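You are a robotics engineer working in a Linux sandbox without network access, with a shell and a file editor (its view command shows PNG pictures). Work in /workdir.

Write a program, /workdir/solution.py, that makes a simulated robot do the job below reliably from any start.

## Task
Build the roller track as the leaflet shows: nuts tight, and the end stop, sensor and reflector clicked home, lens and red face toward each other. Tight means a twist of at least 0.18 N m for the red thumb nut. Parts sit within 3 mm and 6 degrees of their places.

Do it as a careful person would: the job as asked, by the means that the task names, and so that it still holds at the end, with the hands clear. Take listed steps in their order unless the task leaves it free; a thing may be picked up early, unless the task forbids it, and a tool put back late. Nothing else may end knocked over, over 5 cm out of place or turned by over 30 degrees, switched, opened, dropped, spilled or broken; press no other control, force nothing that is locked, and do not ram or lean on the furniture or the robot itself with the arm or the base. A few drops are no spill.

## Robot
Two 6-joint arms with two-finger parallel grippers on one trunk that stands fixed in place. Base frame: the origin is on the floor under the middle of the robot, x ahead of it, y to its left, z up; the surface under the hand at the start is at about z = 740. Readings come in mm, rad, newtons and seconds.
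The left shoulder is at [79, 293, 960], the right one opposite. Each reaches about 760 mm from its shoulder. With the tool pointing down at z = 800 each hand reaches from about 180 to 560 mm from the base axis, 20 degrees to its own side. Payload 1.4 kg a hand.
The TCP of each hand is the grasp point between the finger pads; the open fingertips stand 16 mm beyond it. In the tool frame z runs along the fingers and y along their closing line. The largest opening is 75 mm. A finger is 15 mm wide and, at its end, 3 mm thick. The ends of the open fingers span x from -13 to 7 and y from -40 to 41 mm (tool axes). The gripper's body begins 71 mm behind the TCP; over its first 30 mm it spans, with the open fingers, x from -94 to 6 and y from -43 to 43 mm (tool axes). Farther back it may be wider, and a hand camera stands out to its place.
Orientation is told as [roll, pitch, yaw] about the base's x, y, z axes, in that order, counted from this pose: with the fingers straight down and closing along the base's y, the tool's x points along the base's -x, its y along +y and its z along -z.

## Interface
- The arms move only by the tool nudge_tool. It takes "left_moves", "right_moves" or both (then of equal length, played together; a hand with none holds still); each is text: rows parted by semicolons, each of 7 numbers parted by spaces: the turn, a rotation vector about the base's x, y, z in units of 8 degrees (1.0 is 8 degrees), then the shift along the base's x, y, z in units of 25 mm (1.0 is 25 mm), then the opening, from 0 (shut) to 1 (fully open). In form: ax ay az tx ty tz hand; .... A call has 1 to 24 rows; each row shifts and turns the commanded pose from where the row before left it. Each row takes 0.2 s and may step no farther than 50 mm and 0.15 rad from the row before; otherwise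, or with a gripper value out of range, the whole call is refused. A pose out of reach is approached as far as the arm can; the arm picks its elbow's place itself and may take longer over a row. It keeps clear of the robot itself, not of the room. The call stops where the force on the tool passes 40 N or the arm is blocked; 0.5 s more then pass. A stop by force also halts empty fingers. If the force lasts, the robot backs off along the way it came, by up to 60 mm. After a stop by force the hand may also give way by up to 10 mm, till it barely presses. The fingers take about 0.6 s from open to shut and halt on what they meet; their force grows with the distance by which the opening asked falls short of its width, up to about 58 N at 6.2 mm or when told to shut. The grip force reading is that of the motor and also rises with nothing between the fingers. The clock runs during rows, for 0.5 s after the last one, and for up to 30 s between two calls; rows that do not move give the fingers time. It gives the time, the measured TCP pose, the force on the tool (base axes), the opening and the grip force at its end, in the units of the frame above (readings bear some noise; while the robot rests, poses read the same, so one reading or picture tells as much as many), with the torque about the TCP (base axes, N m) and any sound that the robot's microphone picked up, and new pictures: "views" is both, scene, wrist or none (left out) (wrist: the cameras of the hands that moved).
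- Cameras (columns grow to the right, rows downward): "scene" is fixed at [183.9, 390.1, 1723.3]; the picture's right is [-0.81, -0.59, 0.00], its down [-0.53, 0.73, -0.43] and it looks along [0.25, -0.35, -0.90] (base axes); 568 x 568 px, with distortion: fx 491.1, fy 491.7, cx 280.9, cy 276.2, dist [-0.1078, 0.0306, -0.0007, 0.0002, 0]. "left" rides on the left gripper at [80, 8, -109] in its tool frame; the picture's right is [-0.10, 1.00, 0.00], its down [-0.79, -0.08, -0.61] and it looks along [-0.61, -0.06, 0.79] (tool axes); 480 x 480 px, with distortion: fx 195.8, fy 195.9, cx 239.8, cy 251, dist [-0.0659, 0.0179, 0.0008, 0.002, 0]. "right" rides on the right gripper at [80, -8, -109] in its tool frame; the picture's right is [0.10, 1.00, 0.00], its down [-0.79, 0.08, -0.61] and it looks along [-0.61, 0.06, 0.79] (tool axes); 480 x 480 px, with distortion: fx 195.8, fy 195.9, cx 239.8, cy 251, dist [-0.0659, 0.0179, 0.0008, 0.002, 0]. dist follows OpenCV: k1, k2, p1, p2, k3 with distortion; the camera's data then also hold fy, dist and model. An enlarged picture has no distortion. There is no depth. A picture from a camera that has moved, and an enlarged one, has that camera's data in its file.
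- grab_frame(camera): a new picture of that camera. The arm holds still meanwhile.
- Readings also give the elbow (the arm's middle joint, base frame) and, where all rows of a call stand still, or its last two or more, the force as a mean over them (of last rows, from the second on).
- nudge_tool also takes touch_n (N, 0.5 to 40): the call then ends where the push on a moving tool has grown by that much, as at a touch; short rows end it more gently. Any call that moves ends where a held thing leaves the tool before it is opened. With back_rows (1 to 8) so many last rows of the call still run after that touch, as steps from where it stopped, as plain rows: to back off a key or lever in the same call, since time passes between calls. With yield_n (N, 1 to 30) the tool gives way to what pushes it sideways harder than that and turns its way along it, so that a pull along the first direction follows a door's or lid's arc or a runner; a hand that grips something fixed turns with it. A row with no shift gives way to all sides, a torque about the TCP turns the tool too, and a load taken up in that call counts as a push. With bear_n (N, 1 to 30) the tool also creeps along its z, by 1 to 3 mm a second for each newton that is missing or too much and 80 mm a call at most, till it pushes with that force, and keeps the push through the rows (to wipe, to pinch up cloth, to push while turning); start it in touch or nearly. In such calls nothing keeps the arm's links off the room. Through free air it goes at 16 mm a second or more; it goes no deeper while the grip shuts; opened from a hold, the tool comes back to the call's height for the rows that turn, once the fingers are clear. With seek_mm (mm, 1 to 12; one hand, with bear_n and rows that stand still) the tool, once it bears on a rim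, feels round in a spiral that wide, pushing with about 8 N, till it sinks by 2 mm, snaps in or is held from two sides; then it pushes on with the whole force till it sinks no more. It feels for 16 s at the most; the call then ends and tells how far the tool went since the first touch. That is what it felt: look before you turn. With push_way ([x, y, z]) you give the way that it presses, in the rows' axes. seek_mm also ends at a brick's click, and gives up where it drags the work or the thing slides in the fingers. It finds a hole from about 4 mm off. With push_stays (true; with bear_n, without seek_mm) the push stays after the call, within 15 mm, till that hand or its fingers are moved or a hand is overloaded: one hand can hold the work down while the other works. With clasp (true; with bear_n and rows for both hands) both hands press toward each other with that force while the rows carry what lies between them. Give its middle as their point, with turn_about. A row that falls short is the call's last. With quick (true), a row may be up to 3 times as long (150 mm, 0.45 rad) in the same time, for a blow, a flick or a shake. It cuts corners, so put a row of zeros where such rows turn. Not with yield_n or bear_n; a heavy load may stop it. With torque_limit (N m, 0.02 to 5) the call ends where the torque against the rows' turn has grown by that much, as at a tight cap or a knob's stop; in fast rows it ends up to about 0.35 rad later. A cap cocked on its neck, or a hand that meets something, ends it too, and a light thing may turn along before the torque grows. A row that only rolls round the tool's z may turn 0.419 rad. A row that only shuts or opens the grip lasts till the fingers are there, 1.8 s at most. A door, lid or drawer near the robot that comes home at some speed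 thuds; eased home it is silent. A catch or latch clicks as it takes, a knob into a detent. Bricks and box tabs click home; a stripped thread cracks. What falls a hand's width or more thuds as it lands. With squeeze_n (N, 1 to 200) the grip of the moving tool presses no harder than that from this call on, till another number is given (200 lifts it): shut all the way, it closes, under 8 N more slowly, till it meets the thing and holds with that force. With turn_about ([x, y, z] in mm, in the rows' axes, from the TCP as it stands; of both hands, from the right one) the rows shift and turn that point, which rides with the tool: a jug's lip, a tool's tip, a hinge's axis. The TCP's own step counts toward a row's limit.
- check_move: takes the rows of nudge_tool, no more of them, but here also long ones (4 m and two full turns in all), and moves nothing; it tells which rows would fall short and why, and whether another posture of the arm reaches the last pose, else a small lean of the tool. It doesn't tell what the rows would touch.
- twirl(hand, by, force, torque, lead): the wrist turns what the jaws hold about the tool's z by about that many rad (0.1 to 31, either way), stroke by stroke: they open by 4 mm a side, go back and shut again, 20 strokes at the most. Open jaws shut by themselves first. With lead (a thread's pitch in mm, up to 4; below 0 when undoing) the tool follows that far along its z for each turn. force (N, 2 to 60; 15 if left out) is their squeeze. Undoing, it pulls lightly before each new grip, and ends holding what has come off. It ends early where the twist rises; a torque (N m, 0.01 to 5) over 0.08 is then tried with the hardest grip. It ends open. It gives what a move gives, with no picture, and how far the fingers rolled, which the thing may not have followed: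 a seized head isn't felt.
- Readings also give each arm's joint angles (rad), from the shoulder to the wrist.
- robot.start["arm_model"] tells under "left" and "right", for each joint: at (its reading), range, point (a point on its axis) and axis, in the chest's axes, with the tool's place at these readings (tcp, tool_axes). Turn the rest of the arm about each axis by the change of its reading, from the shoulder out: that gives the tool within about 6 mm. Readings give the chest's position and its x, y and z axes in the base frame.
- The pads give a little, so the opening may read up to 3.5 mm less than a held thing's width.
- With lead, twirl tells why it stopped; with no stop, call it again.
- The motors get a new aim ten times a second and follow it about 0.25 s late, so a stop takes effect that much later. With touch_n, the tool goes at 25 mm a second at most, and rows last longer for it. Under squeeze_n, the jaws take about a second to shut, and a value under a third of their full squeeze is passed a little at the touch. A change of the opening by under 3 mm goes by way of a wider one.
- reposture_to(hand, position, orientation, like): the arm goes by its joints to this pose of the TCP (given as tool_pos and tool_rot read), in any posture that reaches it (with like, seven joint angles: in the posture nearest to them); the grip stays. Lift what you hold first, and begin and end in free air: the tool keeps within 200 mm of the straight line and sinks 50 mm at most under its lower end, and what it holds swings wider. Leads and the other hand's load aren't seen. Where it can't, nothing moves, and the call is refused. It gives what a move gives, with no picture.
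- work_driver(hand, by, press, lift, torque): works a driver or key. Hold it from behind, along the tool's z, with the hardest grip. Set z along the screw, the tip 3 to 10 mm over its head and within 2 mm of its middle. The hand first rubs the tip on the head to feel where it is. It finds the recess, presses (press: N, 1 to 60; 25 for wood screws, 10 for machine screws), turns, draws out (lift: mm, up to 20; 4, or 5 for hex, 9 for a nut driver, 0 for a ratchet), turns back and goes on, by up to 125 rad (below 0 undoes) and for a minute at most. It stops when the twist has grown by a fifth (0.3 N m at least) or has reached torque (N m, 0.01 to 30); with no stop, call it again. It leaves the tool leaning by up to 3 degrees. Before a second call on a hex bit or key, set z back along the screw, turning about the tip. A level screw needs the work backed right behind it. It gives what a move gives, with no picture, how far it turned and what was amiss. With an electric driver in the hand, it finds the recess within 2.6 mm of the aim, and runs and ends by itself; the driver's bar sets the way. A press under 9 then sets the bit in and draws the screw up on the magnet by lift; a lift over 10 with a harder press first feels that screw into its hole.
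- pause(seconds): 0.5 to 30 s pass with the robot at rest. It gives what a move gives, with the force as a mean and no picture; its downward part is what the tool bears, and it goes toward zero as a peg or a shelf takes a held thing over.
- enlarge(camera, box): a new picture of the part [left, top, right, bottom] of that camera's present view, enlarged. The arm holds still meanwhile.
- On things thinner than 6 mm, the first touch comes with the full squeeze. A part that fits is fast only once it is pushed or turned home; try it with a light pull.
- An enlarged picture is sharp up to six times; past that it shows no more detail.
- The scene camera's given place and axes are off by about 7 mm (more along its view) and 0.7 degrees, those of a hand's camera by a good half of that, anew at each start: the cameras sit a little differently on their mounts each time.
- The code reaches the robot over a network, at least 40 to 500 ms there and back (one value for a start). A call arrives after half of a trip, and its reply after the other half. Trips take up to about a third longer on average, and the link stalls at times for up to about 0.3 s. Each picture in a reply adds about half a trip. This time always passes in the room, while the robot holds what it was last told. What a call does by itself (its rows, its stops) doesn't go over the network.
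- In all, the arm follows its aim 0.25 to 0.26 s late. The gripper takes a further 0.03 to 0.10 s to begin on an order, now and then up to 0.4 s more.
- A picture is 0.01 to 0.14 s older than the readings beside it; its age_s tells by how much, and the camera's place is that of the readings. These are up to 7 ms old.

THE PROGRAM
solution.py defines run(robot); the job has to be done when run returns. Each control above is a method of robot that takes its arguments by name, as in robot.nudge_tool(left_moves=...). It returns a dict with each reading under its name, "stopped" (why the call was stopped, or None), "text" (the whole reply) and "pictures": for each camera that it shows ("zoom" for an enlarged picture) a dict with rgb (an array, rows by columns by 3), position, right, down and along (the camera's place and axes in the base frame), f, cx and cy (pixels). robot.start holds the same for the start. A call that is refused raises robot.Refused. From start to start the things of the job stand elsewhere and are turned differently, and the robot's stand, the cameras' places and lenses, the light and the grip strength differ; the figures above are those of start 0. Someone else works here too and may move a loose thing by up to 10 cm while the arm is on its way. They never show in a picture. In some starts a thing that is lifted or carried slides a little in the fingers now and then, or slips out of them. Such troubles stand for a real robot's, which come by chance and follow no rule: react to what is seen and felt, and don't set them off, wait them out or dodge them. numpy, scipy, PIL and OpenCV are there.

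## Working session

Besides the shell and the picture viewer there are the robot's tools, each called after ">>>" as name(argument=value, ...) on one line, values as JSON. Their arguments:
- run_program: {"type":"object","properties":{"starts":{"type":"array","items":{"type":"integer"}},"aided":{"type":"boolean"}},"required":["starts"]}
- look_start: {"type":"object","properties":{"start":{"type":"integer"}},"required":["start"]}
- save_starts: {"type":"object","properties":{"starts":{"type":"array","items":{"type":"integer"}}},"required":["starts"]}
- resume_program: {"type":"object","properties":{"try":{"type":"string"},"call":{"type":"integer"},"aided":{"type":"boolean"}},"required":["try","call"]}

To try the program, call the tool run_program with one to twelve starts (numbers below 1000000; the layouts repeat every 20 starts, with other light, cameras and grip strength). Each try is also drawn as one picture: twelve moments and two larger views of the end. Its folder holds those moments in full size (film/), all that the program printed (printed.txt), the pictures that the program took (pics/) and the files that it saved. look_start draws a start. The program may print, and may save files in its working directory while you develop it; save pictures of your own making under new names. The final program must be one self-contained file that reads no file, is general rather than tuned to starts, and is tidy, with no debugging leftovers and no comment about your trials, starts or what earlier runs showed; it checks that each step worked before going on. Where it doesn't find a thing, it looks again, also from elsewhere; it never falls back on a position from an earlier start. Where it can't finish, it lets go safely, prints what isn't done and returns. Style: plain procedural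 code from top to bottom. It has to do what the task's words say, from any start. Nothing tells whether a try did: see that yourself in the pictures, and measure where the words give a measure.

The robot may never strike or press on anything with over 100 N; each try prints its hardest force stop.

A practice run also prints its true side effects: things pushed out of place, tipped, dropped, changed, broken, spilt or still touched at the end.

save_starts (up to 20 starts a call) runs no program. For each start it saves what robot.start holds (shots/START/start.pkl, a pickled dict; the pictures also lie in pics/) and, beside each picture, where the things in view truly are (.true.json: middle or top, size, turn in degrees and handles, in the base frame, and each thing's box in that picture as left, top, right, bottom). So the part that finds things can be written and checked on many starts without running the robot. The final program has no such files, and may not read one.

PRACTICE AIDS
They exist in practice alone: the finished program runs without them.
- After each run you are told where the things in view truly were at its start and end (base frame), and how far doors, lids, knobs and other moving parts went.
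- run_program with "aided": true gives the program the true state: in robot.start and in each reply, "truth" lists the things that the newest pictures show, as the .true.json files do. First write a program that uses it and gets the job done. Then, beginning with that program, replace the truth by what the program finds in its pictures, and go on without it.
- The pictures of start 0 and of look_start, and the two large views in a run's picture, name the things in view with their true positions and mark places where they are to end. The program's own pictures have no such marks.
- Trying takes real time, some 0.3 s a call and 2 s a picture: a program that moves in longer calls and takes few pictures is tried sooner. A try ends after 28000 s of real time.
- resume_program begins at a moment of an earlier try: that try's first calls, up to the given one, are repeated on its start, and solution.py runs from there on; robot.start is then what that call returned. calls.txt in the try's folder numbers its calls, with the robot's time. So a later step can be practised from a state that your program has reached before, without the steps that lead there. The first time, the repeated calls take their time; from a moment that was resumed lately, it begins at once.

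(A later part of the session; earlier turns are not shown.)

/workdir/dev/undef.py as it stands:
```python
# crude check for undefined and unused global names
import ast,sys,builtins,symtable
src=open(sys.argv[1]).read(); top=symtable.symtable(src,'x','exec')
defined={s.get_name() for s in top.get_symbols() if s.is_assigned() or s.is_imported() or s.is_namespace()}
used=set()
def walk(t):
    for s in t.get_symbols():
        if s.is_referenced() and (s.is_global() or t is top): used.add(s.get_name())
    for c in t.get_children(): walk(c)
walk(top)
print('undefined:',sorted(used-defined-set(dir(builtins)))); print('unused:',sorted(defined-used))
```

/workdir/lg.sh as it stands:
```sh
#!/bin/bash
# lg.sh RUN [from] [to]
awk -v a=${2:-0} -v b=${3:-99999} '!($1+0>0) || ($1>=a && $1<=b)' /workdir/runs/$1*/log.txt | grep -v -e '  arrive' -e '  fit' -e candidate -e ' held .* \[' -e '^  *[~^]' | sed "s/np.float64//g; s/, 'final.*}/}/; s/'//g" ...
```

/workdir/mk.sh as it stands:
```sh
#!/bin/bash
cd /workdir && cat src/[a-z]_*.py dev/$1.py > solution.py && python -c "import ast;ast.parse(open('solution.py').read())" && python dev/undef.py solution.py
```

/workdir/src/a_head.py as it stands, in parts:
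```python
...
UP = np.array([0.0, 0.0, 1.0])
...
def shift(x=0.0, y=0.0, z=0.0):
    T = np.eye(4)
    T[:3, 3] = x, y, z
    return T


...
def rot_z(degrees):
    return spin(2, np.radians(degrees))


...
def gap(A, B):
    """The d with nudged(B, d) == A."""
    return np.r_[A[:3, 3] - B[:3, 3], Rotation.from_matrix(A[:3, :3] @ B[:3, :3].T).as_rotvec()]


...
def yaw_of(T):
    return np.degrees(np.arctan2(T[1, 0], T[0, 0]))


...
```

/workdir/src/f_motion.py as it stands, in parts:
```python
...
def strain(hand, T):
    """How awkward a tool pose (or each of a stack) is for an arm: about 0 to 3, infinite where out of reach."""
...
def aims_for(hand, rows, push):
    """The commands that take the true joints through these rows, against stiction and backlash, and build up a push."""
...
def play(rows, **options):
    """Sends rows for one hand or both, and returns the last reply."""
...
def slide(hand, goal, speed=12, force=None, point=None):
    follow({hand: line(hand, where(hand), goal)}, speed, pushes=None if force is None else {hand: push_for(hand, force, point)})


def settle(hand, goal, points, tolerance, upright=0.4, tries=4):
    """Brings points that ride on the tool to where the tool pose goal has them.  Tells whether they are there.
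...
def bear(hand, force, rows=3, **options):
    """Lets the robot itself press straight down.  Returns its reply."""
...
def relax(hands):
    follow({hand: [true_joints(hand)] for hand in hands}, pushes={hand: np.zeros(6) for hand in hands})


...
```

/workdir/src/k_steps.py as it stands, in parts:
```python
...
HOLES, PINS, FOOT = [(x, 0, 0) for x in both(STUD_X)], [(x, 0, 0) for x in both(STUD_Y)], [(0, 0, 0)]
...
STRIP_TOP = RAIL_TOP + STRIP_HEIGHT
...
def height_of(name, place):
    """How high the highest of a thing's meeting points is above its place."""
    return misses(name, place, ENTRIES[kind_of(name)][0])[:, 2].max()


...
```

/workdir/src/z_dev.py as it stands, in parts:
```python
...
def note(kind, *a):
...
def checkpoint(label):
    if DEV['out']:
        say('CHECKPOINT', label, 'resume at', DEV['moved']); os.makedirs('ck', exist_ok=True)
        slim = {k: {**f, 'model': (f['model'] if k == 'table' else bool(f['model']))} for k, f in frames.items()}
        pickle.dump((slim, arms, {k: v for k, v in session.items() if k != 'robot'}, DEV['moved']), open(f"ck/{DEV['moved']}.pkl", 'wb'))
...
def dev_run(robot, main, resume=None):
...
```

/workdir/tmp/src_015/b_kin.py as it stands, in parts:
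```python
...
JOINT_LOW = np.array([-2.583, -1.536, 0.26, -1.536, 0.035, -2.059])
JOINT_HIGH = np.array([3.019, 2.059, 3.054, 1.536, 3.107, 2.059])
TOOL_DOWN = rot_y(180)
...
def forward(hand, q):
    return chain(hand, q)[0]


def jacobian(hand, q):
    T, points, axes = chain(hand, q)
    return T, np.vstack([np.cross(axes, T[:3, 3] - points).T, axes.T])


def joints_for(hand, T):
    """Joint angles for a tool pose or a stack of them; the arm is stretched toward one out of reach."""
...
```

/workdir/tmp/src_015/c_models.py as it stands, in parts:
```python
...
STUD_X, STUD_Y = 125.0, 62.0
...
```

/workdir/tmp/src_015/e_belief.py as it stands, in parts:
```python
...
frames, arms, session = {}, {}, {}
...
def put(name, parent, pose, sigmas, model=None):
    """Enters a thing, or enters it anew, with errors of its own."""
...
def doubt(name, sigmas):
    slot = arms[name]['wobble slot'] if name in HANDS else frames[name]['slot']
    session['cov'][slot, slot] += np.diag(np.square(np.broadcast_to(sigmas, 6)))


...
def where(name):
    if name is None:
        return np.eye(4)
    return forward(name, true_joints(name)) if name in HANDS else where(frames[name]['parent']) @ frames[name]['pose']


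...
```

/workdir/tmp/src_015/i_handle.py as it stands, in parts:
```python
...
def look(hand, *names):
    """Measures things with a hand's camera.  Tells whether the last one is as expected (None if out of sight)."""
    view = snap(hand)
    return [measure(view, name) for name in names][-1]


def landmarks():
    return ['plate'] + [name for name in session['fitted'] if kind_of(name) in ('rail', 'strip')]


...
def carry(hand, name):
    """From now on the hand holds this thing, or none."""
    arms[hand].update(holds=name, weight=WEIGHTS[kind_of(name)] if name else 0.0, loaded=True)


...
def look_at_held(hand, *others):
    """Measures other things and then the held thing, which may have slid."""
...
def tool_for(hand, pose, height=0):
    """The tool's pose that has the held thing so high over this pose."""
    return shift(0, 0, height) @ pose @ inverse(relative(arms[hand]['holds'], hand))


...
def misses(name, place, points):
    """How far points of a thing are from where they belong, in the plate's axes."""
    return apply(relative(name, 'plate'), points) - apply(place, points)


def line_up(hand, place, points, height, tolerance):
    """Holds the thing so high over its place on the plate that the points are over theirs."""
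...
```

View /workdir/tmp/m.png

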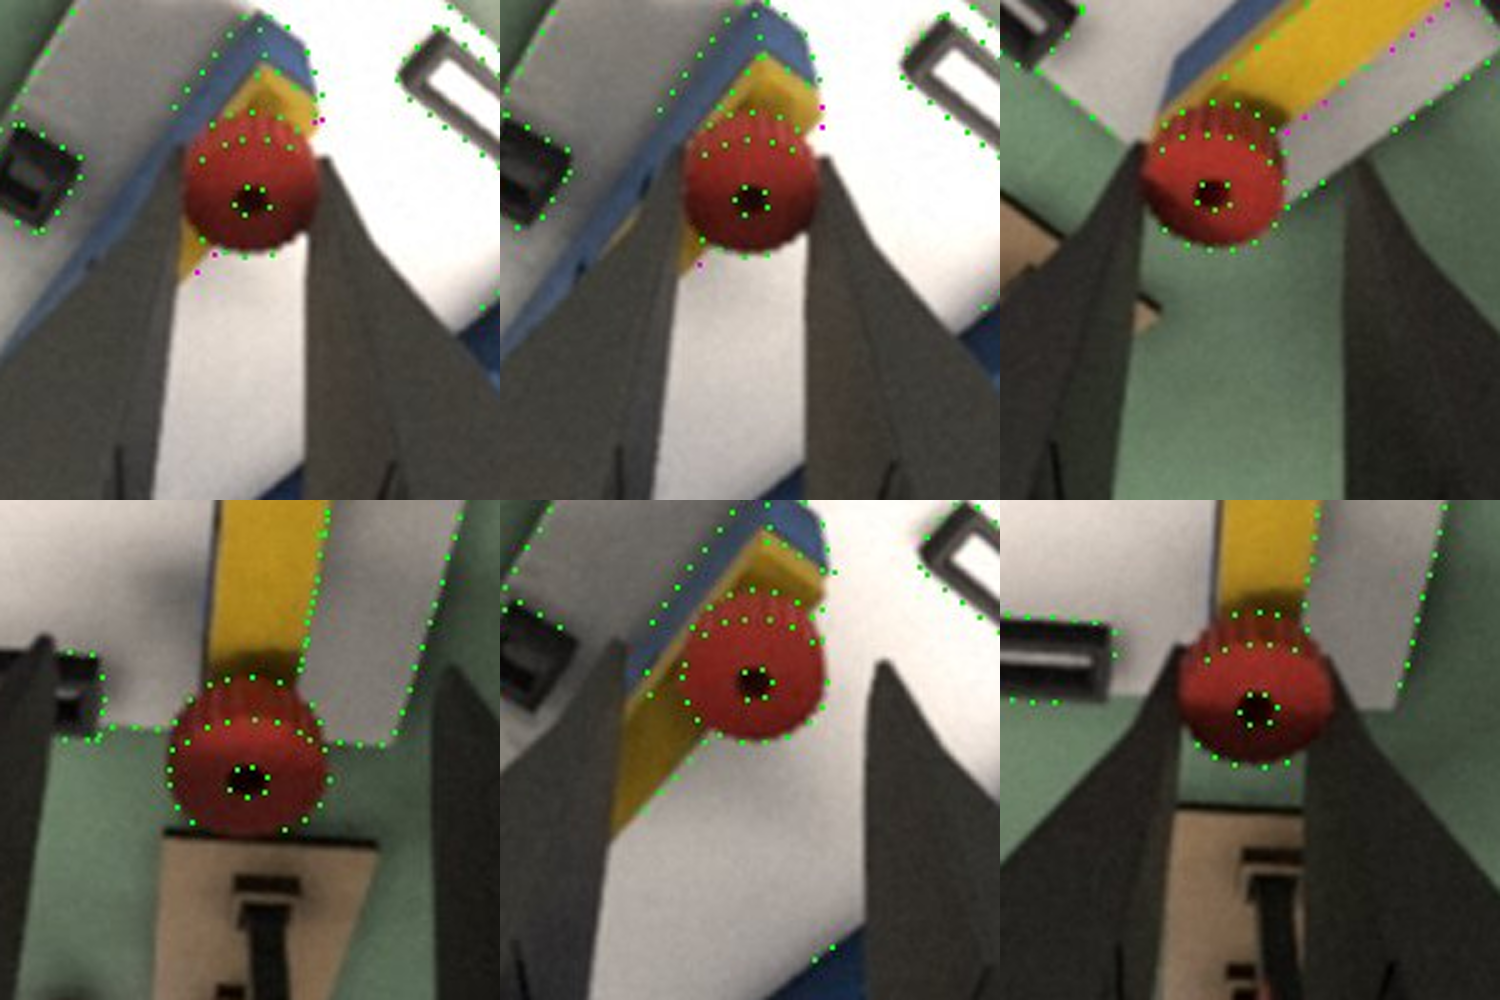

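```bash
cd /workdir
cat > dev/r4.py <<'EOF'
def rows_for(hand, aims, opening=None, most=1):
    arm, rows = arms[hand], []
    opening = arm['opening'] if opening is None else opening
    for aim in aims:
        aim = np.clip(aim, JOINT_LOW + [0, 0, 0.12, 0, 0, 0], JOINT_HIGH)
        d = gap(forward(hand, aim), forward(hand, arm['aim']))
        parts = int(max(np.linalg.norm(d[:3]) / 49, np.linalg.norm(d[3:]) / 0.148) / most) + 1
        rows += [np.r_[np.degrees(d[3:]) / 8 / parts, d[:3] / 25 / parts, opening / 75]] * parts
        arm['aim'] = aim
    return rows
def turn(hand, seat, a, b, step, **options):
    n = int(abs(b - a) / step) + 1
    path = [joints_for(hand, seat @ rot_z(t)) for t in np.linspace(a, b, n + 1)[1:]]
    aims = aims_for(hand, path + path[-1:], np.zeros(6))
    if step > 8: options['quick'] = True
    r = play({hand: rows_for(hand, aims, None, 3 if step > 8 else 1)}, **options)
    T, J = jacobian(hand, arms[hand]['read'])
    tau = J.T @ np.r_[r[hand + '_wrist_force'], 1000 * np.array(r[hand + '_wrist_torque'])] / 1000
    note('turn', a, b, 'off', gap(where(hand), seat @ rot_z(b)) * [1,1,1,1000,1000,1000], 'F', np.array(r[hand + '_wrist_force']), 'M', r[hand + '_wrist_torque'], 'tau6 %.3f' % tau[5], 'lead6 %.1f' % (1000 * (arms[hand]['aim'] - arms[hand]['read'])[5]), 'w', arms[hand]['width'], r[hand + '_grip_force'])
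    return r
def fingers(hand, opening, **options):
    play({hand: rows_for(hand, [arms[hand]['aim']], opening)}, **options)
def main(robot):
    hand, name = 'right', 'nut 2'
    place = shift(STUD_X,STUD_Y,STRIP_TOP)
    carry(hand, None)
    put(name, 'plate', place @ shift(0, 0, 5.5), (0.3, 0.3, 1, 0.003, 0.003, 0.1))
    fingers(hand, 42)
    def seat(): return shift(*where(name)[:3, 3]) @ shift(0, 0, 20.5) @ TOOL_DOWN
    turns = np.arange(-180, 180, 2.0)
    ok = np.isfinite([strain(hand, seat() @ rot_z(t)) for t in turns])
    a, b = turns[ok].min() + 3, turns[ok].max() - 3
    note('range', a, b, ok.sum())
    now = -yaw_of(where(hand) @ TOOL_DOWN)
    turn(hand, seat(), now, a, 8)
    for k in range(12):
        doubt(name, (0, 0, 0.7, 0, 0, 0))
        look(hand, *landmarks(), name)
        note('nut', k, misses(name, place, FOOT), gap(where(hand), seat() @ rot_z(a)))
        if k == 9: checkpoint('k9')
        settle(hand, seat() @ rot_z(a), [(0, 0, 11)], 2, upright=1)
        fingers(hand, 0, squeeze_n=10)
        turn(hand, seat(), a, b, 17)
        fingers(hand, 42)
        turn(hand, seat(), b, a, 20)
    look(hand, *landmarks(), name)
    checkpoint('end')
def run(robot): dev_run(robot, main, True)
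EOF
./mk.sh r4
```

```text
undefined: []
unused: ['bear', 'begin', 'bring_plate', 'build', 'find_everything', 'on_table', 'run', 'sigmas_of', 'wrap']
```

>>> resume_program(try="023_start3", call=338)

```text
start 3: the program ran to its end; ended at 690 s after 86 calls; force stops 0; side effects: none; picture: runs/025_start3/film.png
truly, at the start (base frame, mm): notched rail middle [620.0, 411.0, 757.0], turned -80.0 degrees; guide strip middle [614.0, -284.0, 746.0], turned -85.0 degrees; notched rail middle [732.0, 413.0, 757.0], turned -91.0 degrees; guide strip middle [689.0, -302.0, 746.0], turned -84.0 degrees; steel roller middle [470.0, 443.0, 760.0], turned -101.0 degrees; steel roller middle [483.0, 514.0, 760.0], turned -101.0 degrees; steel roller middle [444.0, 302.0, 760.0], turned -101.0 degrees; steel roller middle [463.0, 408.0, 760.0], turned -101.0 degrees; orange roller middle [450.0, 337.0, 760.0], turned -101.0 degrees; steel roller middle [457.0, 373.0, 760.0], turned -101.0 degrees; orange roller middle [477.0, 478.0, 760.0], turned -101.0 degrees; red thumb nut middle [405.0, -258.0, 747.0], turned 15.0 degrees; red thumb nut middle [417.0, -99.0, 747.0], turned -89.0 degrees; red thumb nut middle [549.0, -430.0, 747.0], turned 40.0 degrees; red thumb nut middle [543.0, -221.0, 747.0], turned -170.0 degrees; end stop middle [475.0, -305.0, 776.0], turned -90.0 degrees
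truly, at the end (base frame, mm): notched rail middle [453.0, 73.0, 769.0], turned 90.0 degrees; guide strip middle [452.0, 73.0, 792.0], turned 91.0 degrees; notched rail middle [330.0, 71.0, 767.0], turned 91.0 degrees; guide strip middle [689.0, -302.0, 746.0], turned -84.0 degrees; steel roller middle [470.0, 443.0, 760.0], turned -101.0 degrees; steel roller middle [483.0, 514.0, 760.0], turned -101.0 degrees; steel roller middle [444.0, 302.0, 760.0], turned -101.0 degrees; steel roller middle [463.0, 408.0, 760.0], turned -101.0 degrees; orange roller middle [450.0, 337.0, 760.0], turned -101.0 degrees; steel roller middle [457.0, 373.0, 760.0], turned -101.0 degrees; orange roller middle [477.0, 478.0, 760.0], turned -101.0 degrees; red thumb nut middle [405.0, -258.0, 747.0], turned 15.0 degrees; red thumb nut middle [454.0, -52.0, 805.0], turned -113.0 degrees; red thumb nut middle [357.0, -284.0, 747.0], turned 13.0 degrees; end stop middle [475.0, -305.0, 776.0], turned -90.0 degrees; yellow sensor middle [771.0, -244.0, 779.0], turned -18.0 degrees
real 169 s
```

```bash
cd /workdir && W=230 ./lg.sh 025 | grep -v "CALL nudge_tool.*None | *\[\]" | head -60
```

```text
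 338    0.0 LOADED /workdir/runs/023_start3/ck/338.pkl 0.0014403719481196064
 339  520.9 range -149.0 81.0 119
 340  522.6 turn -122.61692148606012 -149.0 off [2.53, -0.96, 2.72, 7.72, -9.55, -10.36] F [1.8, 0.3, -0.8] M [-0.05, -0.03, 0.01] tau6 -0.064 lead6 1.9 w 42.2 0.1
 341  522.6 nut 0 [[0.16, -0.15, 6.95]] [1.85, -1.39, 0.69, 0.01, -0.01, -0.01]
 344  530.6 turn -149.0 81.0 off [-1.02, 4.11, -0.95, 10.65, -19.05, 7.77] F [2.2, 0.1, -0.2] M [0.11, -0.01, 0.05] tau6 0.046 lead6 15.4 w 24.8 11.3
 346  535.5 turn 81.0 -149.0 off [3.71, -2.9, 3.45, 7.39, -17.71, -9.0] F [4.3, 4.2, -0.1] M [-0.04, 0.02, -0.03] tau6 -0.228 lead6 5.4 w 41.8 0.1
 347  535.5 nut 1 [[0.25, -0.16, 6.52]] [1.37, -1.48, 3.27, 0.01, -0.01, -0.0]
 353  547.0 turn -149.0 81.0 off [-0.85, 4.4, 2.27, 13.05, -2.79, 8.06] F [5.6, 0.8, 0.7] M [0.07, -0.14, 0.08] tau6 0.167 lead6 18.7 w 24.2 12.0
 355  552.0 turn 81.0 -149.0 off [5.81, -1.74, 5.11, 3.95, -15.12, -6.75] F [4.4, 4.2, -1.0] M [-0.04, 0.06, -0.05] tau6 -0.213 lead6 4.6 w 42.2 0.0
 356  552.0 nut 2 [[0.29, -0.16, 6.12]] [4.19, -0.24, 5.14, 0.0, -0.01, -0.0]
 360  560.7 turn -149.0 81.0 off [-1.0, 3.32, -0.42, 2.67, -10.31, 8.72] F [5.4, 2.2, 0.3] M [0.14, -0.01, 0.06] tau6 0.185 lead6 17.5 w 24.7 11.2
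 362  566.0 turn 81.0 -149.0 off [5.07, 0.04, 7.16, 22.83, -11.89, -9.05] F [5.2, 4.3, -0.4] M [0.04, -0.04, -0.03] tau6 -0.254 lead6 5.0 w 41.8 0.0
 363  566.0 nut 3 [[0.32, -0.16, 5.63]] [3.09, 1.09, 6.89, 0.02, -0.01, -0.01]
 368  576.1 turn -149.0 81.0 off [-1.24, 4.44, 0.67, 8.94, -6.48, 14.95] F [5.3, 2.3, 0.0] M [0.08, 0.03, 0.06] tau6 0.182 lead6 20.5 w 25.0 6.9
 370  581.1 turn 81.0 -149.0 off [5.12, -2.01, 7.14, 8.61, -16.95, -8.35] F [4.0, 3.8, 0.0] M [0.0, 0.02, -0.04] tau6 -0.197 lead6 3.0 w 41.9 0.1
 371  581.1 nut 4 [[0.32, -0.16, 4.83]] [3.88, -0.84, 7.8, 0.01, -0.02, -0.0]
 374  589.2 turn -149.0 81.0 off [-1.29, 3.99, -0.55, 7.9, -11.52, 5.97] F [5.8, 2.3, 0.4] M [0.04, -0.01, 0.07] tau6 0.195 lead6 12.4 w 24.5 12.0
 376  594.5 turn 81.0 -149.0 off [4.99, -2.31, 4.5, 2.15, -10.37, -10.3] F [3.4, 3.7, 0.2] M [0.08, 0.04, -0.02] tau6 -0.200 lead6 0.6 w 42.5 0.1
 377  594.5 nut 5 [[0.31, -0.19, 3.92]] [4.11, -1.14, 5.21, 0.0, -0.01, -0.01]
 382  604.3 turn -149.0 81.0 off [-1.78, 4.4, -1.45, 5.49, -10.03, 15.94] F [5.6, 2.2, 0.3] M [0.11, -0.12, 0.07] tau6 0.187 lead6 20.3 w 24.8 11.1
 384  608.9 turn 81.0 -149.0 off [5.49, -2.74, 3.58, 2.41, -13.22, -11.27] F [6.1, 4.4, 0.0] M [0.01, 0.04, -0.02] tau6 -0.290 lead6 -0.1 w 41.8 0.0
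 385  608.9 nut 6 [[0.31, -0.21, 3.39]] [4.74, -2.2, 3.83, 0.0, -0.01, -0.01]
 389  617.8 turn -149.0 81.0 off [-1.52, 3.63, -0.88, 5.11, -7.0, 10.94] F [4.9, 2.1, -0.1] M [0.09, -0.09, 0.03] tau6 0.195 lead6 17.1 w 25.0 7.0
 391  623.0 turn 81.0 -149.0 off [6.13, -1.74, 5.68, 5.55, -16.22, -8.19] F [5.5, 4.8, -1.4] M [0.0, 0.04, -0.03] tau6 -0.282 lead6 1.5 w 42.0 0.0
 392  623.0 nut 7 [[0.32, -0.22, 2.87]] [5.22, -0.79, 6.15, 0.0, -0.02, -0.01]
 396  632.4 turn -149.0 81.0 off [-1.91, 4.67, 0.87, 14.23, -14.15, 2.24] F [6.4, 3.2, -0.1] M [-0.03, 0.01, 0.07] tau6 0.227 lead6 6.4 w 24.4 11.4
 398  637.2 turn 81.0 -149.0 off [4.54, -2.66, 5.88, 5.38, -18.35, -11.17] F [1.7, 2.2, 0.2] M [-0.02, 0.09, -0.06] tau6 -0.064 lead6 -1.6 w 42.4 0.1
 399  637.2 nut 8 [[0.32, -0.23, 2.11]] [3.79, -1.96, 6.69, 0.01, -0.02, -0.01]
 402  645.6 turn -149.0 81.0 off [-1.91, 5.07, -0.38, 11.23, -13.12, 6.17] F [6.9, 3.1, -0.7] M [-0.05, 0.11, 0.06] tau6 0.258 lead6 7.8 w 24.8 11.7
 404  650.5 turn 81.0 -149.0 off [4.23, -3.58, 3.39, 3.59, -14.15, -13.12] F [6.3, 5.7, -1.4] M [-0.02, 0.06, -0.05] tau6 -0.315 lead6 -3.8 w 41.8 0.1
 405  650.5 nut 9 [[0.32, -0.23, 1.58]] [3.2, -3.87, 3.32, 0.0, -0.01, -0.01]
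 405  650.5 CHECKPOINT k9 resume at 404
 408  658.4 turn -149.0 81.0 off [-1.75, 2.84, 0.21, -2.85, -15.24, 15.79] F [3.5, 1.5, 0.9] M [0.07, 0.01, 0.13] tau6 0.029 lead6 18.4 w 25.0 8.4
 410  663.3 turn 81.0 -149.0 off [1.87, -0.07, 4.36, 14.34, -2.88, -5.53] F [4.1, 3.4, 0.8] M [0.01, 0.03, -0.03] tau6 -0.194 lead6 -1.3 w 42.0 0.1
 411  663.3 nut 10 [[0.32, -0.23, 1.29]] [0.78, 0.76, 4.15, 0.01, -0.0, -0.0]
 414  671.0 turn -149.0 81.0 off [-15.28, 9.31, 8.28, 52.3, 27.19, 944.9] F [-8.7, -5.5, -0.5] M [0.13, -0.1, -0.04] tau6 -0.368 lead6 5.1 w 14.9 0.0
 416  675.9 turn 81.0 -149.0 off [4.69, -6.25, -1.86, 14.92, -21.99, 10.16] F [6.9, 4.6, -1.1] M [-0.11, -0.01, -0.02] tau6 -0.313 lead6 25.8 w 42.1 0.2
 417  675.9 nut 11 [[0.33, -0.23, 1.02]] [3.93, -6.4, -1.73, 0.01, -0.02, 0.01]
 421  684.6 turn -149.0 81.0 off [-1.71, 4.42, -1.18, 17.14, -25.58, 16.36] F [5.9, 1.8, -0.1] M [-0.03, 0.11, 0.16] tau6 0.108 lead6 20.7 w 25.1 8.2
 423  689.9 turn 81.0 -149.0 off [3.14, -3.8, -0.42, -1.83, -0.56, -2.82] F [5.0, 3.9, -1.1] M [-0.02, 0.08, -0.03] tau6 -0.237 lead6 6.2 w 42.1 0.0
 424  689.9 CHECKPOINT end resume at 423
```

```bash
cd /workdir
python - <<'EOF'
s=open('/workdir/dev/r4.py').read()
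i=s.index('def main')
s=s[:i]+'''def main(robot):
    hand, name = 'right', 'nut 2'
    place = shift(STUD_X,STUD_Y,STRIP_TOP)
    def seat(): return shift(*where(name)[:3, 3]) @ shift(0, 0, 19.5) @ TOOL_DOWN
    def now(): return -yaw_of(where(hand) @ TOOL_DOWN)
    a, b = -149, 81
    for k in range(3):
        settle(hand, seat() @ rot_z(a), [(0, 0, 11)], 2, upright=1)
        fingers(hand, 0, squeeze_n=[22, 200, 200][k])
        if k < 2:
            r = turn(hand, seat(), a, b, [17, 3][k], torque_limit=[0.12, 0.3][k])
            r = session['robot'].pause(seconds=0.5); note('pause', r['right_wrist_torque'], now())
        else:
            t = a
            for j in range(22):
                r = turn(hand, seat(), t, t + 2.5, 3); t += 2.5
        relax([hand])
        fingers(hand, 42)
        turn(hand, seat(), now(), a, 20)
        look(hand, *landmarks(), name)
def run(robot): dev_run(robot, main, True)
'''
open('/workdir/dev/r5.py','w').write(s)
EOF
./mk.sh r5
```

```text
undefined: []
unused: ['bear', 'begin', 'bring_plate', 'build', 'find_everything', 'on_table', 'run', 'sigmas_of', 'wrap']
```

>>> resume_program(try="025_start3", call=404)

```text
start 3: the program ran to its end; ended at 709 s after 48 calls; force stops 0; side effects: none; picture: runs/026_start3/film.png
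truly, at the start (base frame, mm): notched rail middle [620.0, 411.0, 757.0], turned -80.0 degrees; guide strip middle [614.0, -284.0, 746.0], turned -85.0 degrees; notched rail middle [732.0, 413.0, 757.0], turned -91.0 degrees; guide strip middle [689.0, -302.0, 746.0], turned -84.0 degrees; steel roller middle [470.0, 443.0, 760.0], turned -101.0 degrees; steel roller middle [483.0, 514.0, 760.0], turned -101.0 degrees; steel roller middle [444.0, 302.0, 760.0], turned -101.0 degrees; steel roller middle [463.0, 408.0, 760.0], turned -101.0 degrees; orange roller middle [450.0, 337.0, 760.0], turned -101.0 degrees; steel roller middle [457.0, 373.0, 760.0], turned -101.0 degrees; orange roller middle [477.0, 478.0, 760.0], turned -101.0 degrees; red thumb nut middle [405.0, -258.0, 747.0], turned 15.0 degrees; red thumb nut middle [417.0, -99.0, 747.0], turned -89.0 degrees; red thumb nut middle [549.0, -430.0, 747.0], turned 40.0 degrees; red thumb nut middle [543.0, -221.0, 747.0], turned -170.0 degrees; end stop middle [475.0, -305.0, 776.0], turned -90.0 degrees
truly, at the end (base frame, mm): notched rail middle [453.0, 73.0, 769.0], turned 90.0 degrees; guide strip middle [452.0, 74.0, 792.0], turned 90.0 degrees; notched rail middle [329.0, 71.0, 767.0], turned 90.0 degrees; guide strip middle [689.0, -302.0, 746.0], turned -84.0 degrees; steel roller middle [470.0, 443.0, 760.0], turned -101.0 degrees; steel roller middle [483.0, 514.0, 760.0], turned -101.0 degrees; steel roller middle [444.0, 302.0, 760.0], turned -101.0 degrees; steel roller middle [463.0, 408.0, 760.0], turned -101.0 degrees; orange roller middle [450.0, 337.0, 760.0], turned -101.0 degrees; steel roller middle [457.0, 373.0, 760.0], turned -101.0 degrees; orange roller middle [477.0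, 478.0, 760.0], turned -101.0 degrees; red thumb nut middle [405.0, -258.0, 747.0], turned 15.0 degrees; red thumb nut middle [453.0, -52.0, 805.0], turned -149.0 degrees; red thumb nut middle [357.0, -284.0, 747.0], turned 13.0 degrees; end stop middle [475.0, -305.0, 776.0], turned -90.0 degrees; yellow sensor middle [771.0, -244.0, 779.0], turned -18.0 degrees
real 84 s
```

```bash
cd /workdir && W=250 ./lg.sh 026 | grep -v "CALL nudge_tool.*None | *\[\]" | head -60
```

```text
 404    0.0 LOADED /workdir/runs/025_start3/ck/404.pkl 0.001362023068551932
 408  658.4 CALL nudge_tool {right_moves: 15, torque_limit: 0.12, quick: True} -> stopped in row 7 (right hand): the torque grew by the amount asked; the commanded pose is now the measured one | stopped in row 7 (right hand): the torque grew by the a
 408  658.4 turn -149 81 off [-0.95, 2.14, -0.82, 23.63, 4.9, 2228.9] F [-0.6, 0.8, -0.5] M [-0.15, -0.19, -0.18] tau6 0.234 lead6 4.8 w 24.6 21.7
 409  659.6 CALL pause {seconds: 0.5} -> None |  []
 409  659.6 pause [-0.06, -0.18, -0.11] -46.71595302539443
 412  664.0 turn -47.39725250327289 -149 off [-0.91, -7.38, 0.23, -1.31, -29.34, 19.57] F [6.3, 3.7, -1.5] M [0.02, 0.09, -0.02] tau6 -0.268 lead6 23.4 w 41.6 0.1
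 419  671.6 CALL nudge_tool {right_moves: 24, torque_limit: 0.3} -> stopped in row 3 (right hand): the torque grew by the amount asked; the commanded pose is now the measured one | stopped in row 3 (right hand): the torque grew by the amount asked; t
 419  671.6 turn -149 81 off [-1.3, 1.89, -0.08, 15.41, 9.81, -2307.87] F [6.6, 6.3, 1.8] M [-0.37, 0.57, -0.18] tau6 -0.214 lead6 8.3 w 24.2 56.9
 420  672.9 CALL pause {seconds: 0.5} -> None |  []
 420  672.9 pause [-0.26, 0.32, -0.1] -146.76568497765405
 423  677.0 turn -146.78114042296332 -149 off [2.5, -0.03, -0.24, 4.22, -12.58, 11.68] F [-1.3, -0.3, 1.2] M [0.04, 0.05, -0.04] tau6 0.081 lead6 13.2 w 42.2 0.2
 427  681.5 turn -149 -146.5 off [-1.03, 0.43, -0.39, -1.82, -6.71, 17.05] F [-5.6, -2.1, 0.1] M [0.01, -0.35, 0.16] tau6 0.066 lead6 30.9 w 24.1 57.0
 428  682.6 turn -146.5 -144.0 off [-1.02, 0.32, -0.24, 0.83, -3.25, 19.05] F [-4.7, -3.6, -0.1] M [-0.08, -0.02, 0.23] tau6 0.023 lead6 34.6 w 24.1 56.4
 429  683.7 turn -144.0 -141.5 off [-1.01, 0.5, -0.3, 3.2, -0.66, 17.97] F [-5.1, -3.7, 1.1] M [-0.06, -0.14, 0.23] tau6 0.045 lead6 34.4 w 24.1 57.5
 430  684.9 turn -141.5 -139.0 off [-0.42, 0.29, 0.02, 1.76, -0.46, 18.0] F [-2.7, -0.5, 0.6] M [0.14, -0.17, 0.19] tau6 -0.092 lead6 35.1 w 24.1 57.0
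 431  686.0 turn -139.0 -136.5 off [-0.41, 0.02, -0.04, -0.08, 2.49, 18.22] F [-6.0, -3.8, 0.0] M [0.14, -0.17, 0.25] tau6 0.055 lead6 35.8 w 24.1 57.4
 432  687.1 turn -136.5 -134.0 off [-0.69, 0.61, 0.07, -1.2, 3.93, 23.99] F [-5.5, -5.2, -0.5] M [0.32, -0.32, 0.23] tau6 0.102 lead6 40.2 w 24.1 56.7
 433  688.2 turn -134.0 -131.5 off [-0.4, 0.56, -0.06, -0.43, 4.62, 27.1] F [-7.8, -4.9, 1.2] M [0.42, -0.48, 0.42] tau6 -0.017 lead6 44.1 w 24.1 57.3
 434  689.3 turn -131.5 -129.0 off [-0.29, 0.56, 0.08, 0.2, 3.78, 39.49] F [-4.2, -2.5, -0.5] M [0.06, 0.11, 0.35] tau6 -0.143 lead6 56.6 w 24.1 57.2
 435  690.4 turn -129.0 -126.5 off [-0.22, 0.6, 0.17, 1.44, 2.3, 39.26] F [-5.5, -3.3, -0.6] M [0.1, -0.26, 0.42] tau6 -0.136 lead6 56.2 w 24.1 57.0
 436  691.5 turn -126.5 -124.0 off [-0.2, 0.68, 0.09, 0.76, 3.2, 42.72] F [-4.6, -3.2, -0.2] M [0.04, -0.16, 0.42] tau6 -0.171 lead6 59.4 w 24.1 56.9
 437  692.6 turn -124.0 -121.5 off [-0.26, 0.81, 0.21, -0.59, 4.98, 41.69] F [-4.9, -2.6, -0.3] M [-0.05, 0.3, 0.36] tau6 -0.124 lead6 57.9 w 24.1 57.0
 438  693.8 turn -121.5 -119.0 off [-0.31, 0.99, 0.14, -0.8, 5.23, 41.53] F [-6.4, -4.6, -0.6] M [0.22, -0.22, 0.42] tau6 -0.077 lead6 57.2 w 24.1 57.0
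 439  694.9 turn -119.0 -116.5 off [-0.71, 0.98, 0.27, 0.12, 3.96, 46.97] F [-5.5, -4.4, 0.3] M [0.24, -0.06, 0.5] tau6 -0.201 lead6 61.9 w 24.1 57.1
 440  696.0 turn -116.5 -114.0 off [-0.63, 1.2, 0.39, 2.05, 2.79, 53.94] F [-3.0, -2.3, 1.3] M [0.05, 0.18, 0.48] tau6 -0.321 lead6 68.7 w 24.1 56.8
 441  697.2 turn -114.0 -111.5 off [-0.52, 1.19, 0.31, 0.83, 4.93, 52.6] F [-5.5, -5.0, -0.1] M [0.13, -0.16, 0.5] tau6 -0.192 lead6 67.4 w 24.1 57.2
 442  698.4 turn -111.5 -109.0 off [-0.75, 1.34, 0.23, 1.65, 3.81, 68.22] F [-4.1, -3.6, -0.6] M [-0.05, -0.01, 0.57] tau6 -0.344 lead6 81.9 w 24.1 57.2
 443  699.5 turn -109.0 -106.5 off [-0.77, 1.46, 0.26, 1.77, 3.61, 64.87] F [-6.5, -4.5, -1.5] M [0.21, -0.45, 0.67] tau6 -0.333 lead6 78.2 w 24.1 57.2
 444  700.6 turn -106.5 -104.0 off [-0.8, 1.35, 0.33, 1.52, 3.95, 68.55] F [-6.2, -4.7, 1.1] M [0.28, -0.02, 0.62] tau6 -0.307 lead6 81.7 w 24.1 57.3
 445  701.7 turn -104.0 -101.5 off [-0.79, 1.43, 0.37, 1.02, 4.64, 67.19] F [-6.8, -4.8, -1.6] M [0.06, -0.21, 0.67] tau6 -0.329 lead6 80.0 w 24.2 56.8
 446  702.8 turn -101.5 -99.0 off [-0.55, 1.67, 0.05, -1.57, 8.3, 67.74] F [-9.0, -5.5, -1.2] M [0.22, -0.35, 0.67] tau6 -0.235 lead6 80.2 w 24.2 57.2
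 447  703.9 turn -99.0 -96.5 off [-0.67, 1.89, 0.13, -4.57, 11.28, 75.23] F [-7.6, -4.1, -0.1] M [0.19, -0.08, 0.67] tau6 -0.316 lead6 86.5 w 24.2 57.2
 448  705.0 turn -96.5 -94.0 off [-0.37, 2.25, 0.09, -4.79, 10.42, 76.87] F [-7.0, -5.1, -0.3] M [0.14, -0.03, 0.72] tau6 -0.393 lead6 87.4 w 24.2 57.3
 451  708.8 turn -93.90762322657454 -149 off [1.7, -3.08, 1.37, 3.66, -4.49, -2.81] F [3.9, 4.4, -0.6] M [-0.02, 0.0, -0.06] tau6 -0.196 lead6 4.1 w 42.2 0.1
```

```bash
cd /workdir && python - <<'EOF'
s=open('/workdir/dev/r4.py').read()
i=s.index('def main')
s=s[:i]+'''def main(robot):
    hand, name = 'right', 'nut 2'
    place = shift(STUD_X,STUD_Y,STRIP_TOP)
    def seat(): return shift(*where(name)[:3, 3]) @ shift(0, 0, 19.5) @ TOOL_DOWN
    def now(): return -yaw_of(where(hand) @ TOOL_DOWN)
    a, b = -149, 81
    for k in range(2):
        settle(hand, seat() @ rot_z(a), [(0, 0, 11)], 2, upright=1)
        fingers(hand, 0, squeeze_n=[35, 200][k])
        t = a
        for j in range([15,12][k]):
            r = turn(hand, seat(), t, t + 15, 7.6); t += 15
        relax([hand])
        fingers(hand, 42)
        turn(hand, seat(), now(), a, 20)
        look(hand, *landmarks(), name)
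def run(robot): dev_run(robot, main, True)
'''
open('/workdir/dev/r5.py','w').write(s)
EOF
./mk.sh r5
```

```text
undefined: []
unused: ['bear', 'begin', 'bring_plate', 'build', 'find_everything', 'on_table', 'run', 'sigmas_of', 'wrap']
```

>>> resume_program(try="025_start3", call=404)

```text
start 3: the program ran to its end; ended at 694 s after 31 calls; force stops 0; side effects: track nut2 is still touched; picture: runs/027_start3/film.png
truly, at the start (base frame, mm): notched rail middle [620.0, 411.0, 757.0], turned -80.0 degrees; guide strip middle [614.0, -284.0, 746.0], turned -85.0 degrees; notched rail middle [732.0, 413.0, 757.0], turned -91.0 degrees; guide strip middle [689.0, -302.0, 746.0], turned -84.0 degrees; steel roller middle [470.0, 443.0, 760.0], turned -101.0 degrees; steel roller middle [483.0, 514.0, 760.0], turned -101.0 degrees; steel roller middle [444.0, 302.0, 760.0], turned -101.0 degrees; steel roller middle [463.0, 408.0, 760.0], turned -101.0 degrees; orange roller middle [450.0, 337.0, 760.0], turned -101.0 degrees; steel roller middle [457.0, 373.0, 760.0], turned -101.0 degrees; orange roller middle [477.0, 478.0, 760.0], turned -101.0 degrees; red thumb nut middle [405.0, -258.0, 747.0], turned 15.0 degrees; red thumb nut middle [417.0, -99.0, 747.0], turned -89.0 degrees; red thumb nut middle [549.0, -430.0, 747.0], turned 40.0 degrees; red thumb nut middle [543.0, -221.0, 747.0], turned -170.0 degrees; end stop middle [475.0, -305.0, 776.0], turned -90.0 degrees
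truly, at the end (base frame, mm): notched rail middle [453.0, 72.0, 769.0], turned 90.0 degrees; guide strip middle [452.0, 73.0, 792.0], turned 90.0 degrees; notched rail middle [329.0, 71.0, 767.0], turned 90.0 degrees; guide strip middle [689.0, -302.0, 746.0], turned -84.0 degrees; steel roller middle [470.0, 443.0, 760.0], turned -101.0 degrees; steel roller middle [483.0, 514.0, 760.0], turned -101.0 degrees; steel roller middle [444.0, 302.0, 760.0], turned -101.0 degrees; steel roller middle [463.0, 408.0, 760.0], turned -101.0 degrees; orange roller middle [450.0, 337.0, 760.0], turned -101.0 degrees; steel roller middle [457.0, 373.0, 760.0], turned -101.0 degrees; orange roller middle [477.0, 478.0, 760.0], turned -101.0 degrees; red thumb nut middle [405.0, -258.0, 747.0], turned 15.0 degrees; red thumb nut middle [453.0, -53.0, 805.0], turned -165.0 degrees; red thumb nut middle [357.0, -284.0, 747.0], turned 13.0 degrees; end stop middle [475.0, -305.0, 776.0], turned -90.0 degrees; yellow sensor middle [771.0, -244.0, 779.0], turned -18.0 degrees
run_path>.Trouble: the arm did not get there: stopped in row 3 (right hand): the held thing left the tool; the commanded pose is now the measured one

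real 69 s
```

```bash
cd /workdir && W=200 ./lg.sh 027 | grep -v "CALL nudge_tool.*None | *\[\]" | head -60
```

```text
 404    0.0 LOADED /workdir/runs/025_start3/ck/404.pkl 0.001362023068551932
 408  656.3 turn -149 -134 off [-0.77, 1.3, -1.19, 10.66, 8.9, -0.7] F [-5.4, -4.3, -0.5] M [0.06, 0.11, 0.0] tau6 0.298 lead6 13.3 w 24.4 33.2
 409  657.8 turn -134 -119 off [-0.35, 1.04, -1.27, 4.62, 11.72, -4.11] F [-7.3, -3.7, -0.2] M [0.24, -0.29, 0.07] tau6 0.288 lead6 9.6 w 24.5 33.1
 410  659.1 turn -119 -104 off [-0.34, 1.0, -1.26, 3.87, 12.6, -9.68] F [-8.3, -4.3, 0.3] M [0.2, -0.44, 0.06] tau6 0.338 lead6 4.2 w 24.5 33.5
 411  660.4 turn -104 -89 off [-0.23, 1.16, -1.0, -2.1, 13.47, -6.36] F [-6.9, -3.3, 0.8] M [0.1, -0.24, 0.06] tau6 0.239 lead6 5.8 w 24.5 33.8
 412  661.7 turn -89 -74 off [-0.16, 1.1, -0.83, -0.03, 10.89, -3.47] F [-4.2, -1.3, -0.2] M [0.1, -0.15, 0.09] tau6 0.067 lead6 8.7 w 24.5 34.1
 413  663.0 turn -74 -59 off [-0.37, 1.73, -0.99, -1.73, 13.72, 5.36] F [2.7, 3.2, 1.8] M [-0.03, -0.07, 0.13] tau6 -0.148 lead6 15.6 w 24.5 33.8
 414  664.4 turn -59 -44 off [-0.02, 1.92, -1.01, -2.31, 16.04, 14.37] F [2.6, 2.7, 0.6] M [-0.07, 0.01, 0.21] tau6 -0.197 lead6 24.0 w 24.5 33.3
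 415  665.7 turn -44 -29 off [0.77, 2.71, -0.63, 2.0, 11.2, 26.48] F [-1.7, -0.9, -1.9] M [0.16, 0.03, 0.29] tau6 -0.296 lead6 34.8 w 24.4 33.2
 416  667.0 turn -29 -14 off [1.28, 2.66, -1.29, 7.35, 2.3, 37.42] F [1.7, 1.0, -2.1] M [0.17, -0.06, 0.38] tau6 -0.358 lead6 45.4 w 24.0 30.5
 417  668.3 turn -14 1 off [1.14, 2.23, -1.46, 7.91, -0.72, 53.28] F [4.1, 2.3, -1.4] M [0.12, -0.1, 0.47] tau6 -0.369 lead6 60.5 w 24.1 31.5
 418  669.6 turn 1 16 off [-1.66, 2.44, -1.59, 3.13, 1.99, 39.11] F [5.6, 4.0, -1.5] M [0.16, -0.08, 0.34] tau6 -0.104 lead6 43.8 w 24.4 33.3
 419  671.0 turn 16 31 off [0.64, 1.48, -1.33, 9.2, -12.88, 46.68] F [5.4, 2.9, -2.0] M [0.12, -0.18, 0.39] tau6 -0.157 lead6 55.0 w 24.0 31.1
 420  672.4 turn 31 46 off [-1.45, 2.61, -1.55, 5.54, -10.97, 39.35] F [3.2, 1.9, -0.9] M [-0.11, 0.04, 0.41] tau6 -0.248 lead6 43.9 w 24.5 33.2
 421  673.7 turn 46 61 off [-0.13, 0.61, -1.42, 5.26, -15.88, 39.03] F [4.6, 2.5, -3.5] M [0.15, -0.17, 0.37] tau6 -0.135 lead6 48.6 w 24.0 30.4
 422  675.0 turn 61 76 off [-1.34, 3.45, -1.25, 8.62, -10.41, 40.52] F [8.7, 2.4, -3.4] M [0.19, -0.12, 0.41] tau6 -0.012 lead6 46.2 w 24.5 33.6
 425  680.6 turn 75.65945714634454 -149 off [6.5, -2.69, 4.77, 5.6, -16.29, -10.06] F [3.6, 2.7, -0.8] M [-0.01, 0.01, -0.02] tau6 -0.167 lead6 -1.3 w 42.5 0.2
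 429  685.2 turn -149 -134 off [-0.83, 2.06, 0.85, -1.8, 9.77, 59.58] F [-4.9, -5.3, -0.5] M [0.21, 0.11, 0.64] tau6 -0.334 lead6 69.0 w 23.9 57.2
 430  686.7 turn -134 -119 off [-0.14, 1.73, 1.2, -5.57, 15.84, 82.36] F [-5.5, -3.3, 1.0] M [0.24, -0.04, 0.89] tau6 -0.613 lead6 91.6 w 24.1 56.8
 431  688.0 turn -119 -104 off [-0.89, 3.45, 1.09, -6.85, 17.98, 81.15] F [-11.1, -7.4, 0.5] M [0.47, -0.4, 0.93] tau6 -0.375 lead6 84.9 w 24.5 57.0
 432  689.3 turn -104 -89 off [-0.08, 6.09, 0.96, -1.44, 13.7, 65.85] F [-12.8, -7.3, -0.6] M [0.37, -0.65, 0.75] tau6 -0.181 lead6 66.2 w 23.8 57.2
 433  690.7 turn -89 -74 off [0.97, 7.13, 1.68, 3.9, 10.58, 91.71] F [-0.3, 0.9, 1.2] M [0.01, 0.05, 0.81] tau6 -0.787 lead6 89.8 w 24.1 57.0
 434  692.1 turn -74 -59 off [3.66, 9.32, 1.75, 14.47, -2.31, 70.84] F [-7.6, -3.9, 0.0] M [0.04, -0.05, 0.65] tau6 -0.442 lead6 69.4 w 23.3 57.2
 435  693.4 Traceback (most recent call last):
  File "solution.py", line 2056, in dev_run
    main(robot)
  File "solution.py", line 2093, in main
    r = turn(hand, seat(), t, t + 15, 7.6); t += 15
  File "solution.py", line 2075, in turn
    r = play({hand: rows_for(hand, aims, None, 3 if step > 8 else 1)}, **options)
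  File "solution.py", line 1000, in play
    raise Trouble(the arm did not get there:  + (reply[stopped] or short[0]))
<run_path>.Trouble: the arm did not get there: stopped in row 3 (right hand): the held thing left the tool; the commanded pose is now the measured one
```

```bash
cd /workdir
cat > dev/r6.py <<'EOF'
def main(robot):
    hand, name = 'right', 'nut 2'
    place = shift(STUD_X,STUD_Y,STRIP_TOP)
    look_at_held(hand, *landmarks())
    note('before', misses(name, place, FOOT))
    bear(hand, 3, seek_mm=5)
    look_at_held(hand, *landmarks())
    note('after', misses(name, place, FOOT), arms[hand]['force'])
    for off in ((2.5, 0), (0, -2.5), (-1.5, 1.5), (0, 3.5)):
        relax([hand])
        slide(hand, shift(0, 0, 18 - height_of(name, place)) @ where(hand), 6)
        aim = shift(*off) @ place
        line_up(hand, aim, FOOT, 16, 1.0)
        slide(hand, tool_for(hand, where('plate') @ aim, 6), 3, force=-2 * UP)
        look_at_held(hand, *landmarks())
        note('before', misses(name, place, FOOT))
        bear(hand, 3, seek_mm=5)
        look_at_held(hand, *landmarks())
        note('after', misses(name, place, FOOT), arms[hand]['force'])
def run(robot): dev_run(robot, main, True)
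EOF
./mk.sh r6
```

```text
undefined: []
unused: ['begin', 'bring_plate', 'build', 'find_everything', 'on_table', 'run', 'sigmas_of', 'wrap']
```

>>> resume_program(try="022_start3", call=313)

```text
start 3: the program ran to its end; ended at 564 s after 28 calls; force stops 0; side effects: track nut2 is still touched; picture: runs/028_start3/film.png
truly, at the start (base frame, mm): notched rail middle [620.0, 411.0, 757.0], turned -80.0 degrees; guide strip middle [614.0, -284.0, 746.0], turned -85.0 degrees; notched rail middle [732.0, 413.0, 757.0], turned -91.0 degrees; guide strip middle [689.0, -302.0, 746.0], turned -84.0 degrees; steel roller middle [470.0, 443.0, 760.0], turned -101.0 degrees; steel roller middle [483.0, 514.0, 760.0], turned -101.0 degrees; steel roller middle [444.0, 302.0, 760.0], turned -101.0 degrees; steel roller middle [463.0, 408.0, 760.0], turned -101.0 degrees; orange roller middle [450.0, 337.0, 760.0], turned -101.0 degrees; steel roller middle [457.0, 373.0, 760.0], turned -101.0 degrees; orange roller middle [477.0, 478.0, 760.0], turned -101.0 degrees; red thumb nut middle [405.0, -258.0, 747.0], turned 15.0 degrees; red thumb nut middle [417.0, -99.0, 747.0], turned -89.0 degrees; red thumb nut middle [549.0, -430.0, 747.0], turned 40.0 degrees; red thumb nut middle [543.0, -221.0, 747.0], turned -170.0 degrees; end stop middle [475.0, -305.0, 776.0], turned -90.0 degrees
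truly, at the end (base frame, mm): notched rail middle [453.0, 73.0, 769.0], turned 90.0 degrees; guide strip middle [452.0, 74.0, 792.0], turned 90.0 degrees; notched rail middle [329.0, 71.0, 767.0], turned 90.0 degrees; guide strip middle [689.0, -302.0, 746.0], turned -84.0 degrees; steel roller middle [470.0, 443.0, 760.0], turned -101.0 degrees; steel roller middle [483.0, 514.0, 760.0], turned -101.0 degrees; steel roller middle [444.0, 302.0, 760.0], turned -101.0 degrees; steel roller middle [463.0, 408.0, 760.0], turned -101.0 degrees; orange roller middle [450.0, 337.0, 760.0], turned -101.0 degrees; steel roller middle [457.0, 373.0, 760.0], turned -101.0 degrees; orange roller middle [477.0, 478.0, 760.0], turned -101.0 degrees; red thumb nut middle [405.0, -258.0, 747.0], turned 15.0 degrees; red thumb nut middle [447.0, -56.0, 817.0], turned -180.0 degrees; red thumb nut middle [357.0, -284.0, 747.0], turned 13.0 degrees; end stop middle [475.0, -305.0, 776.0], turned -90.0 degrees; yellow sensor middle [771.0, -244.0, 779.0], turned -18.0 degrees
t get there: ' + (reply['stopped'] or short[0]))
<run_path>.Trouble: the arm did not get there: out of reach, approached as far as the arm can: row 3

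real 108 s
```

```bash
cd /workdir && W=400 ./lg.sh 028 | head -60
```

```text
 313    0.0 LOADED /workdir/runs/022_start3/ck/313.pkl 0.0009823942201735436
 314    0.0 before [[1.39, 2.3, 12.22]]
 315  511.8 CALL nudge_tool {right_moves: 3, bear_n: 3, push_way: [-0.0009350980156247744, -0.0007112420517781486, -0.9999993098629844], seek_mm: 5} -> None | the right tool went since the first touch: [-0.6, 0.0, 0.2] [the right tool went since the first touch]
 316  511.8 after [[-0.52, 5.27, 11.26]] [-4.1, -5.0, 4.7]
 323  524.3 line nut 2 16 [[-13.1, 19.69, 5.22]]
 328  531.5 line nut 2 16 [[-7.01, 11.46, 0.89]]
 333  537.7 line nut 2 16 [[-2.64, 7.04, -2.68]]
 338  543.4 line nut 2 16 [[-2.55, 4.02, 0.35]]
 340  546.5 before [[2.5, -1.52, 11.62]]
 341  564.0 CALL nudge_tool {right_moves: 3, bear_n: 3, push_way: [-0.004394970479990458, -0.0026650380197454525, -0.9999867908161753], seek_mm: 5} -> None | right hand out of reach, approached as far as the arm can: row 3 (row 3: joint 4 at its end (1 is at the shoulder); short by 0.0 mm and 0.0 rad) / the right tool went since the first touch: [-3.8, -0.8, 0.3] [right hand out of reach, approach
 341  564.0 Traceback (most recent call last):
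  File "solution.py", line 2056, in dev_run
    main(robot)
  File "solution.py", line 2076, in main
    bear(hand, 3, seek_mm=5)
  File "solution.py", line 1071, in bear
    play({hand: rows_for(hand, [arm[aim]] * rows)}, bear_n=force, push_way=way.tolist(), **options)
  File "solution.py", line 1000, in play
    raise Trouble(the arm did not get there:  + (reply[stopped] or short[0]))
<run_path>.Trouble: the arm did not get there: out of reach, approached as far as the arm can: row 3
```

```bash
cd /workdir; grep -n -e "fit steel" -e TROUBLE -e FITTED runs/015_start3/log.txt | sed -n '11,40p' | cut -c1-130; ls runs/015_start3/pics | wc -l
```

```text
292: 129  197.9 FITTED rail 1 True [[0.75, -0.1, 0.65], [0.75, -0.56, 0.53]]
374: 180  280.2 FITTED rail 2 True [[0.42, 0.13, 1.35], [0.42, 0.12, 0.41]]
378: 182  285.5   fit steel 2 ov158 share 0.71 sup 0.59 n 66 surprise 1.7 slack 4
380: 184  288.0   fit steel 2 ov159 share 0.71 sup 0.45 n 86 surprise 1.9 slack 0
385: 188  293.5   fit steel 2 ov160 share 0.75 sup 0.45 n 57 surprise 0.2 slack 0
391: 190  297.8   fit steel 2 ov161 share 0.80 sup 0.50 n 20 surprise 2.8 slack 0
398: 192  300.2   fit steel 2 ov162 share 0.79 sup 0.60 n 19 surprise 0.6 slack 0
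405: 194  303.0   fit steel 2 ov163 share 0.88 sup 0.61 n 17 surprise 1.9 slack 4
412: 196  304.9   fit steel 2 ov164 share 0.93 sup 0.80 n 15 surprise 0.6 slack 0
420: 200  310.0   fit steel 2 ov165 share 0.68 sup 0.61 n 22 surprise 0.3 slack 0
421: 200  310.0 FITTED steel 2 True [[-1.89, -1.64, -1.02], [1.12, -1.6, -0.41]]
425: 202  315.2   fit steel 4 ov166 share 0.48 sup 0.36 n 62 surprise 5.6 slack 4
166
```

```bash
cd /workdir && python - <<'EOF'
import cv2,numpy as np
fs=['runs/015_start3/ov/%04d.jpg'%k for k in (159,161,163,164,165,166)]
ims=[cv2.resize(cv2.imread(f)[130:610,120:600],(520,520),interpolation=cv2.INTER_CUBIC) for f in fs]
cv2.imwrite('tmp/m.png',np.vstack([np.hstack(ims[:3]),np.hstack(ims[3:])]))
EOF
```

```text
(no output)
```

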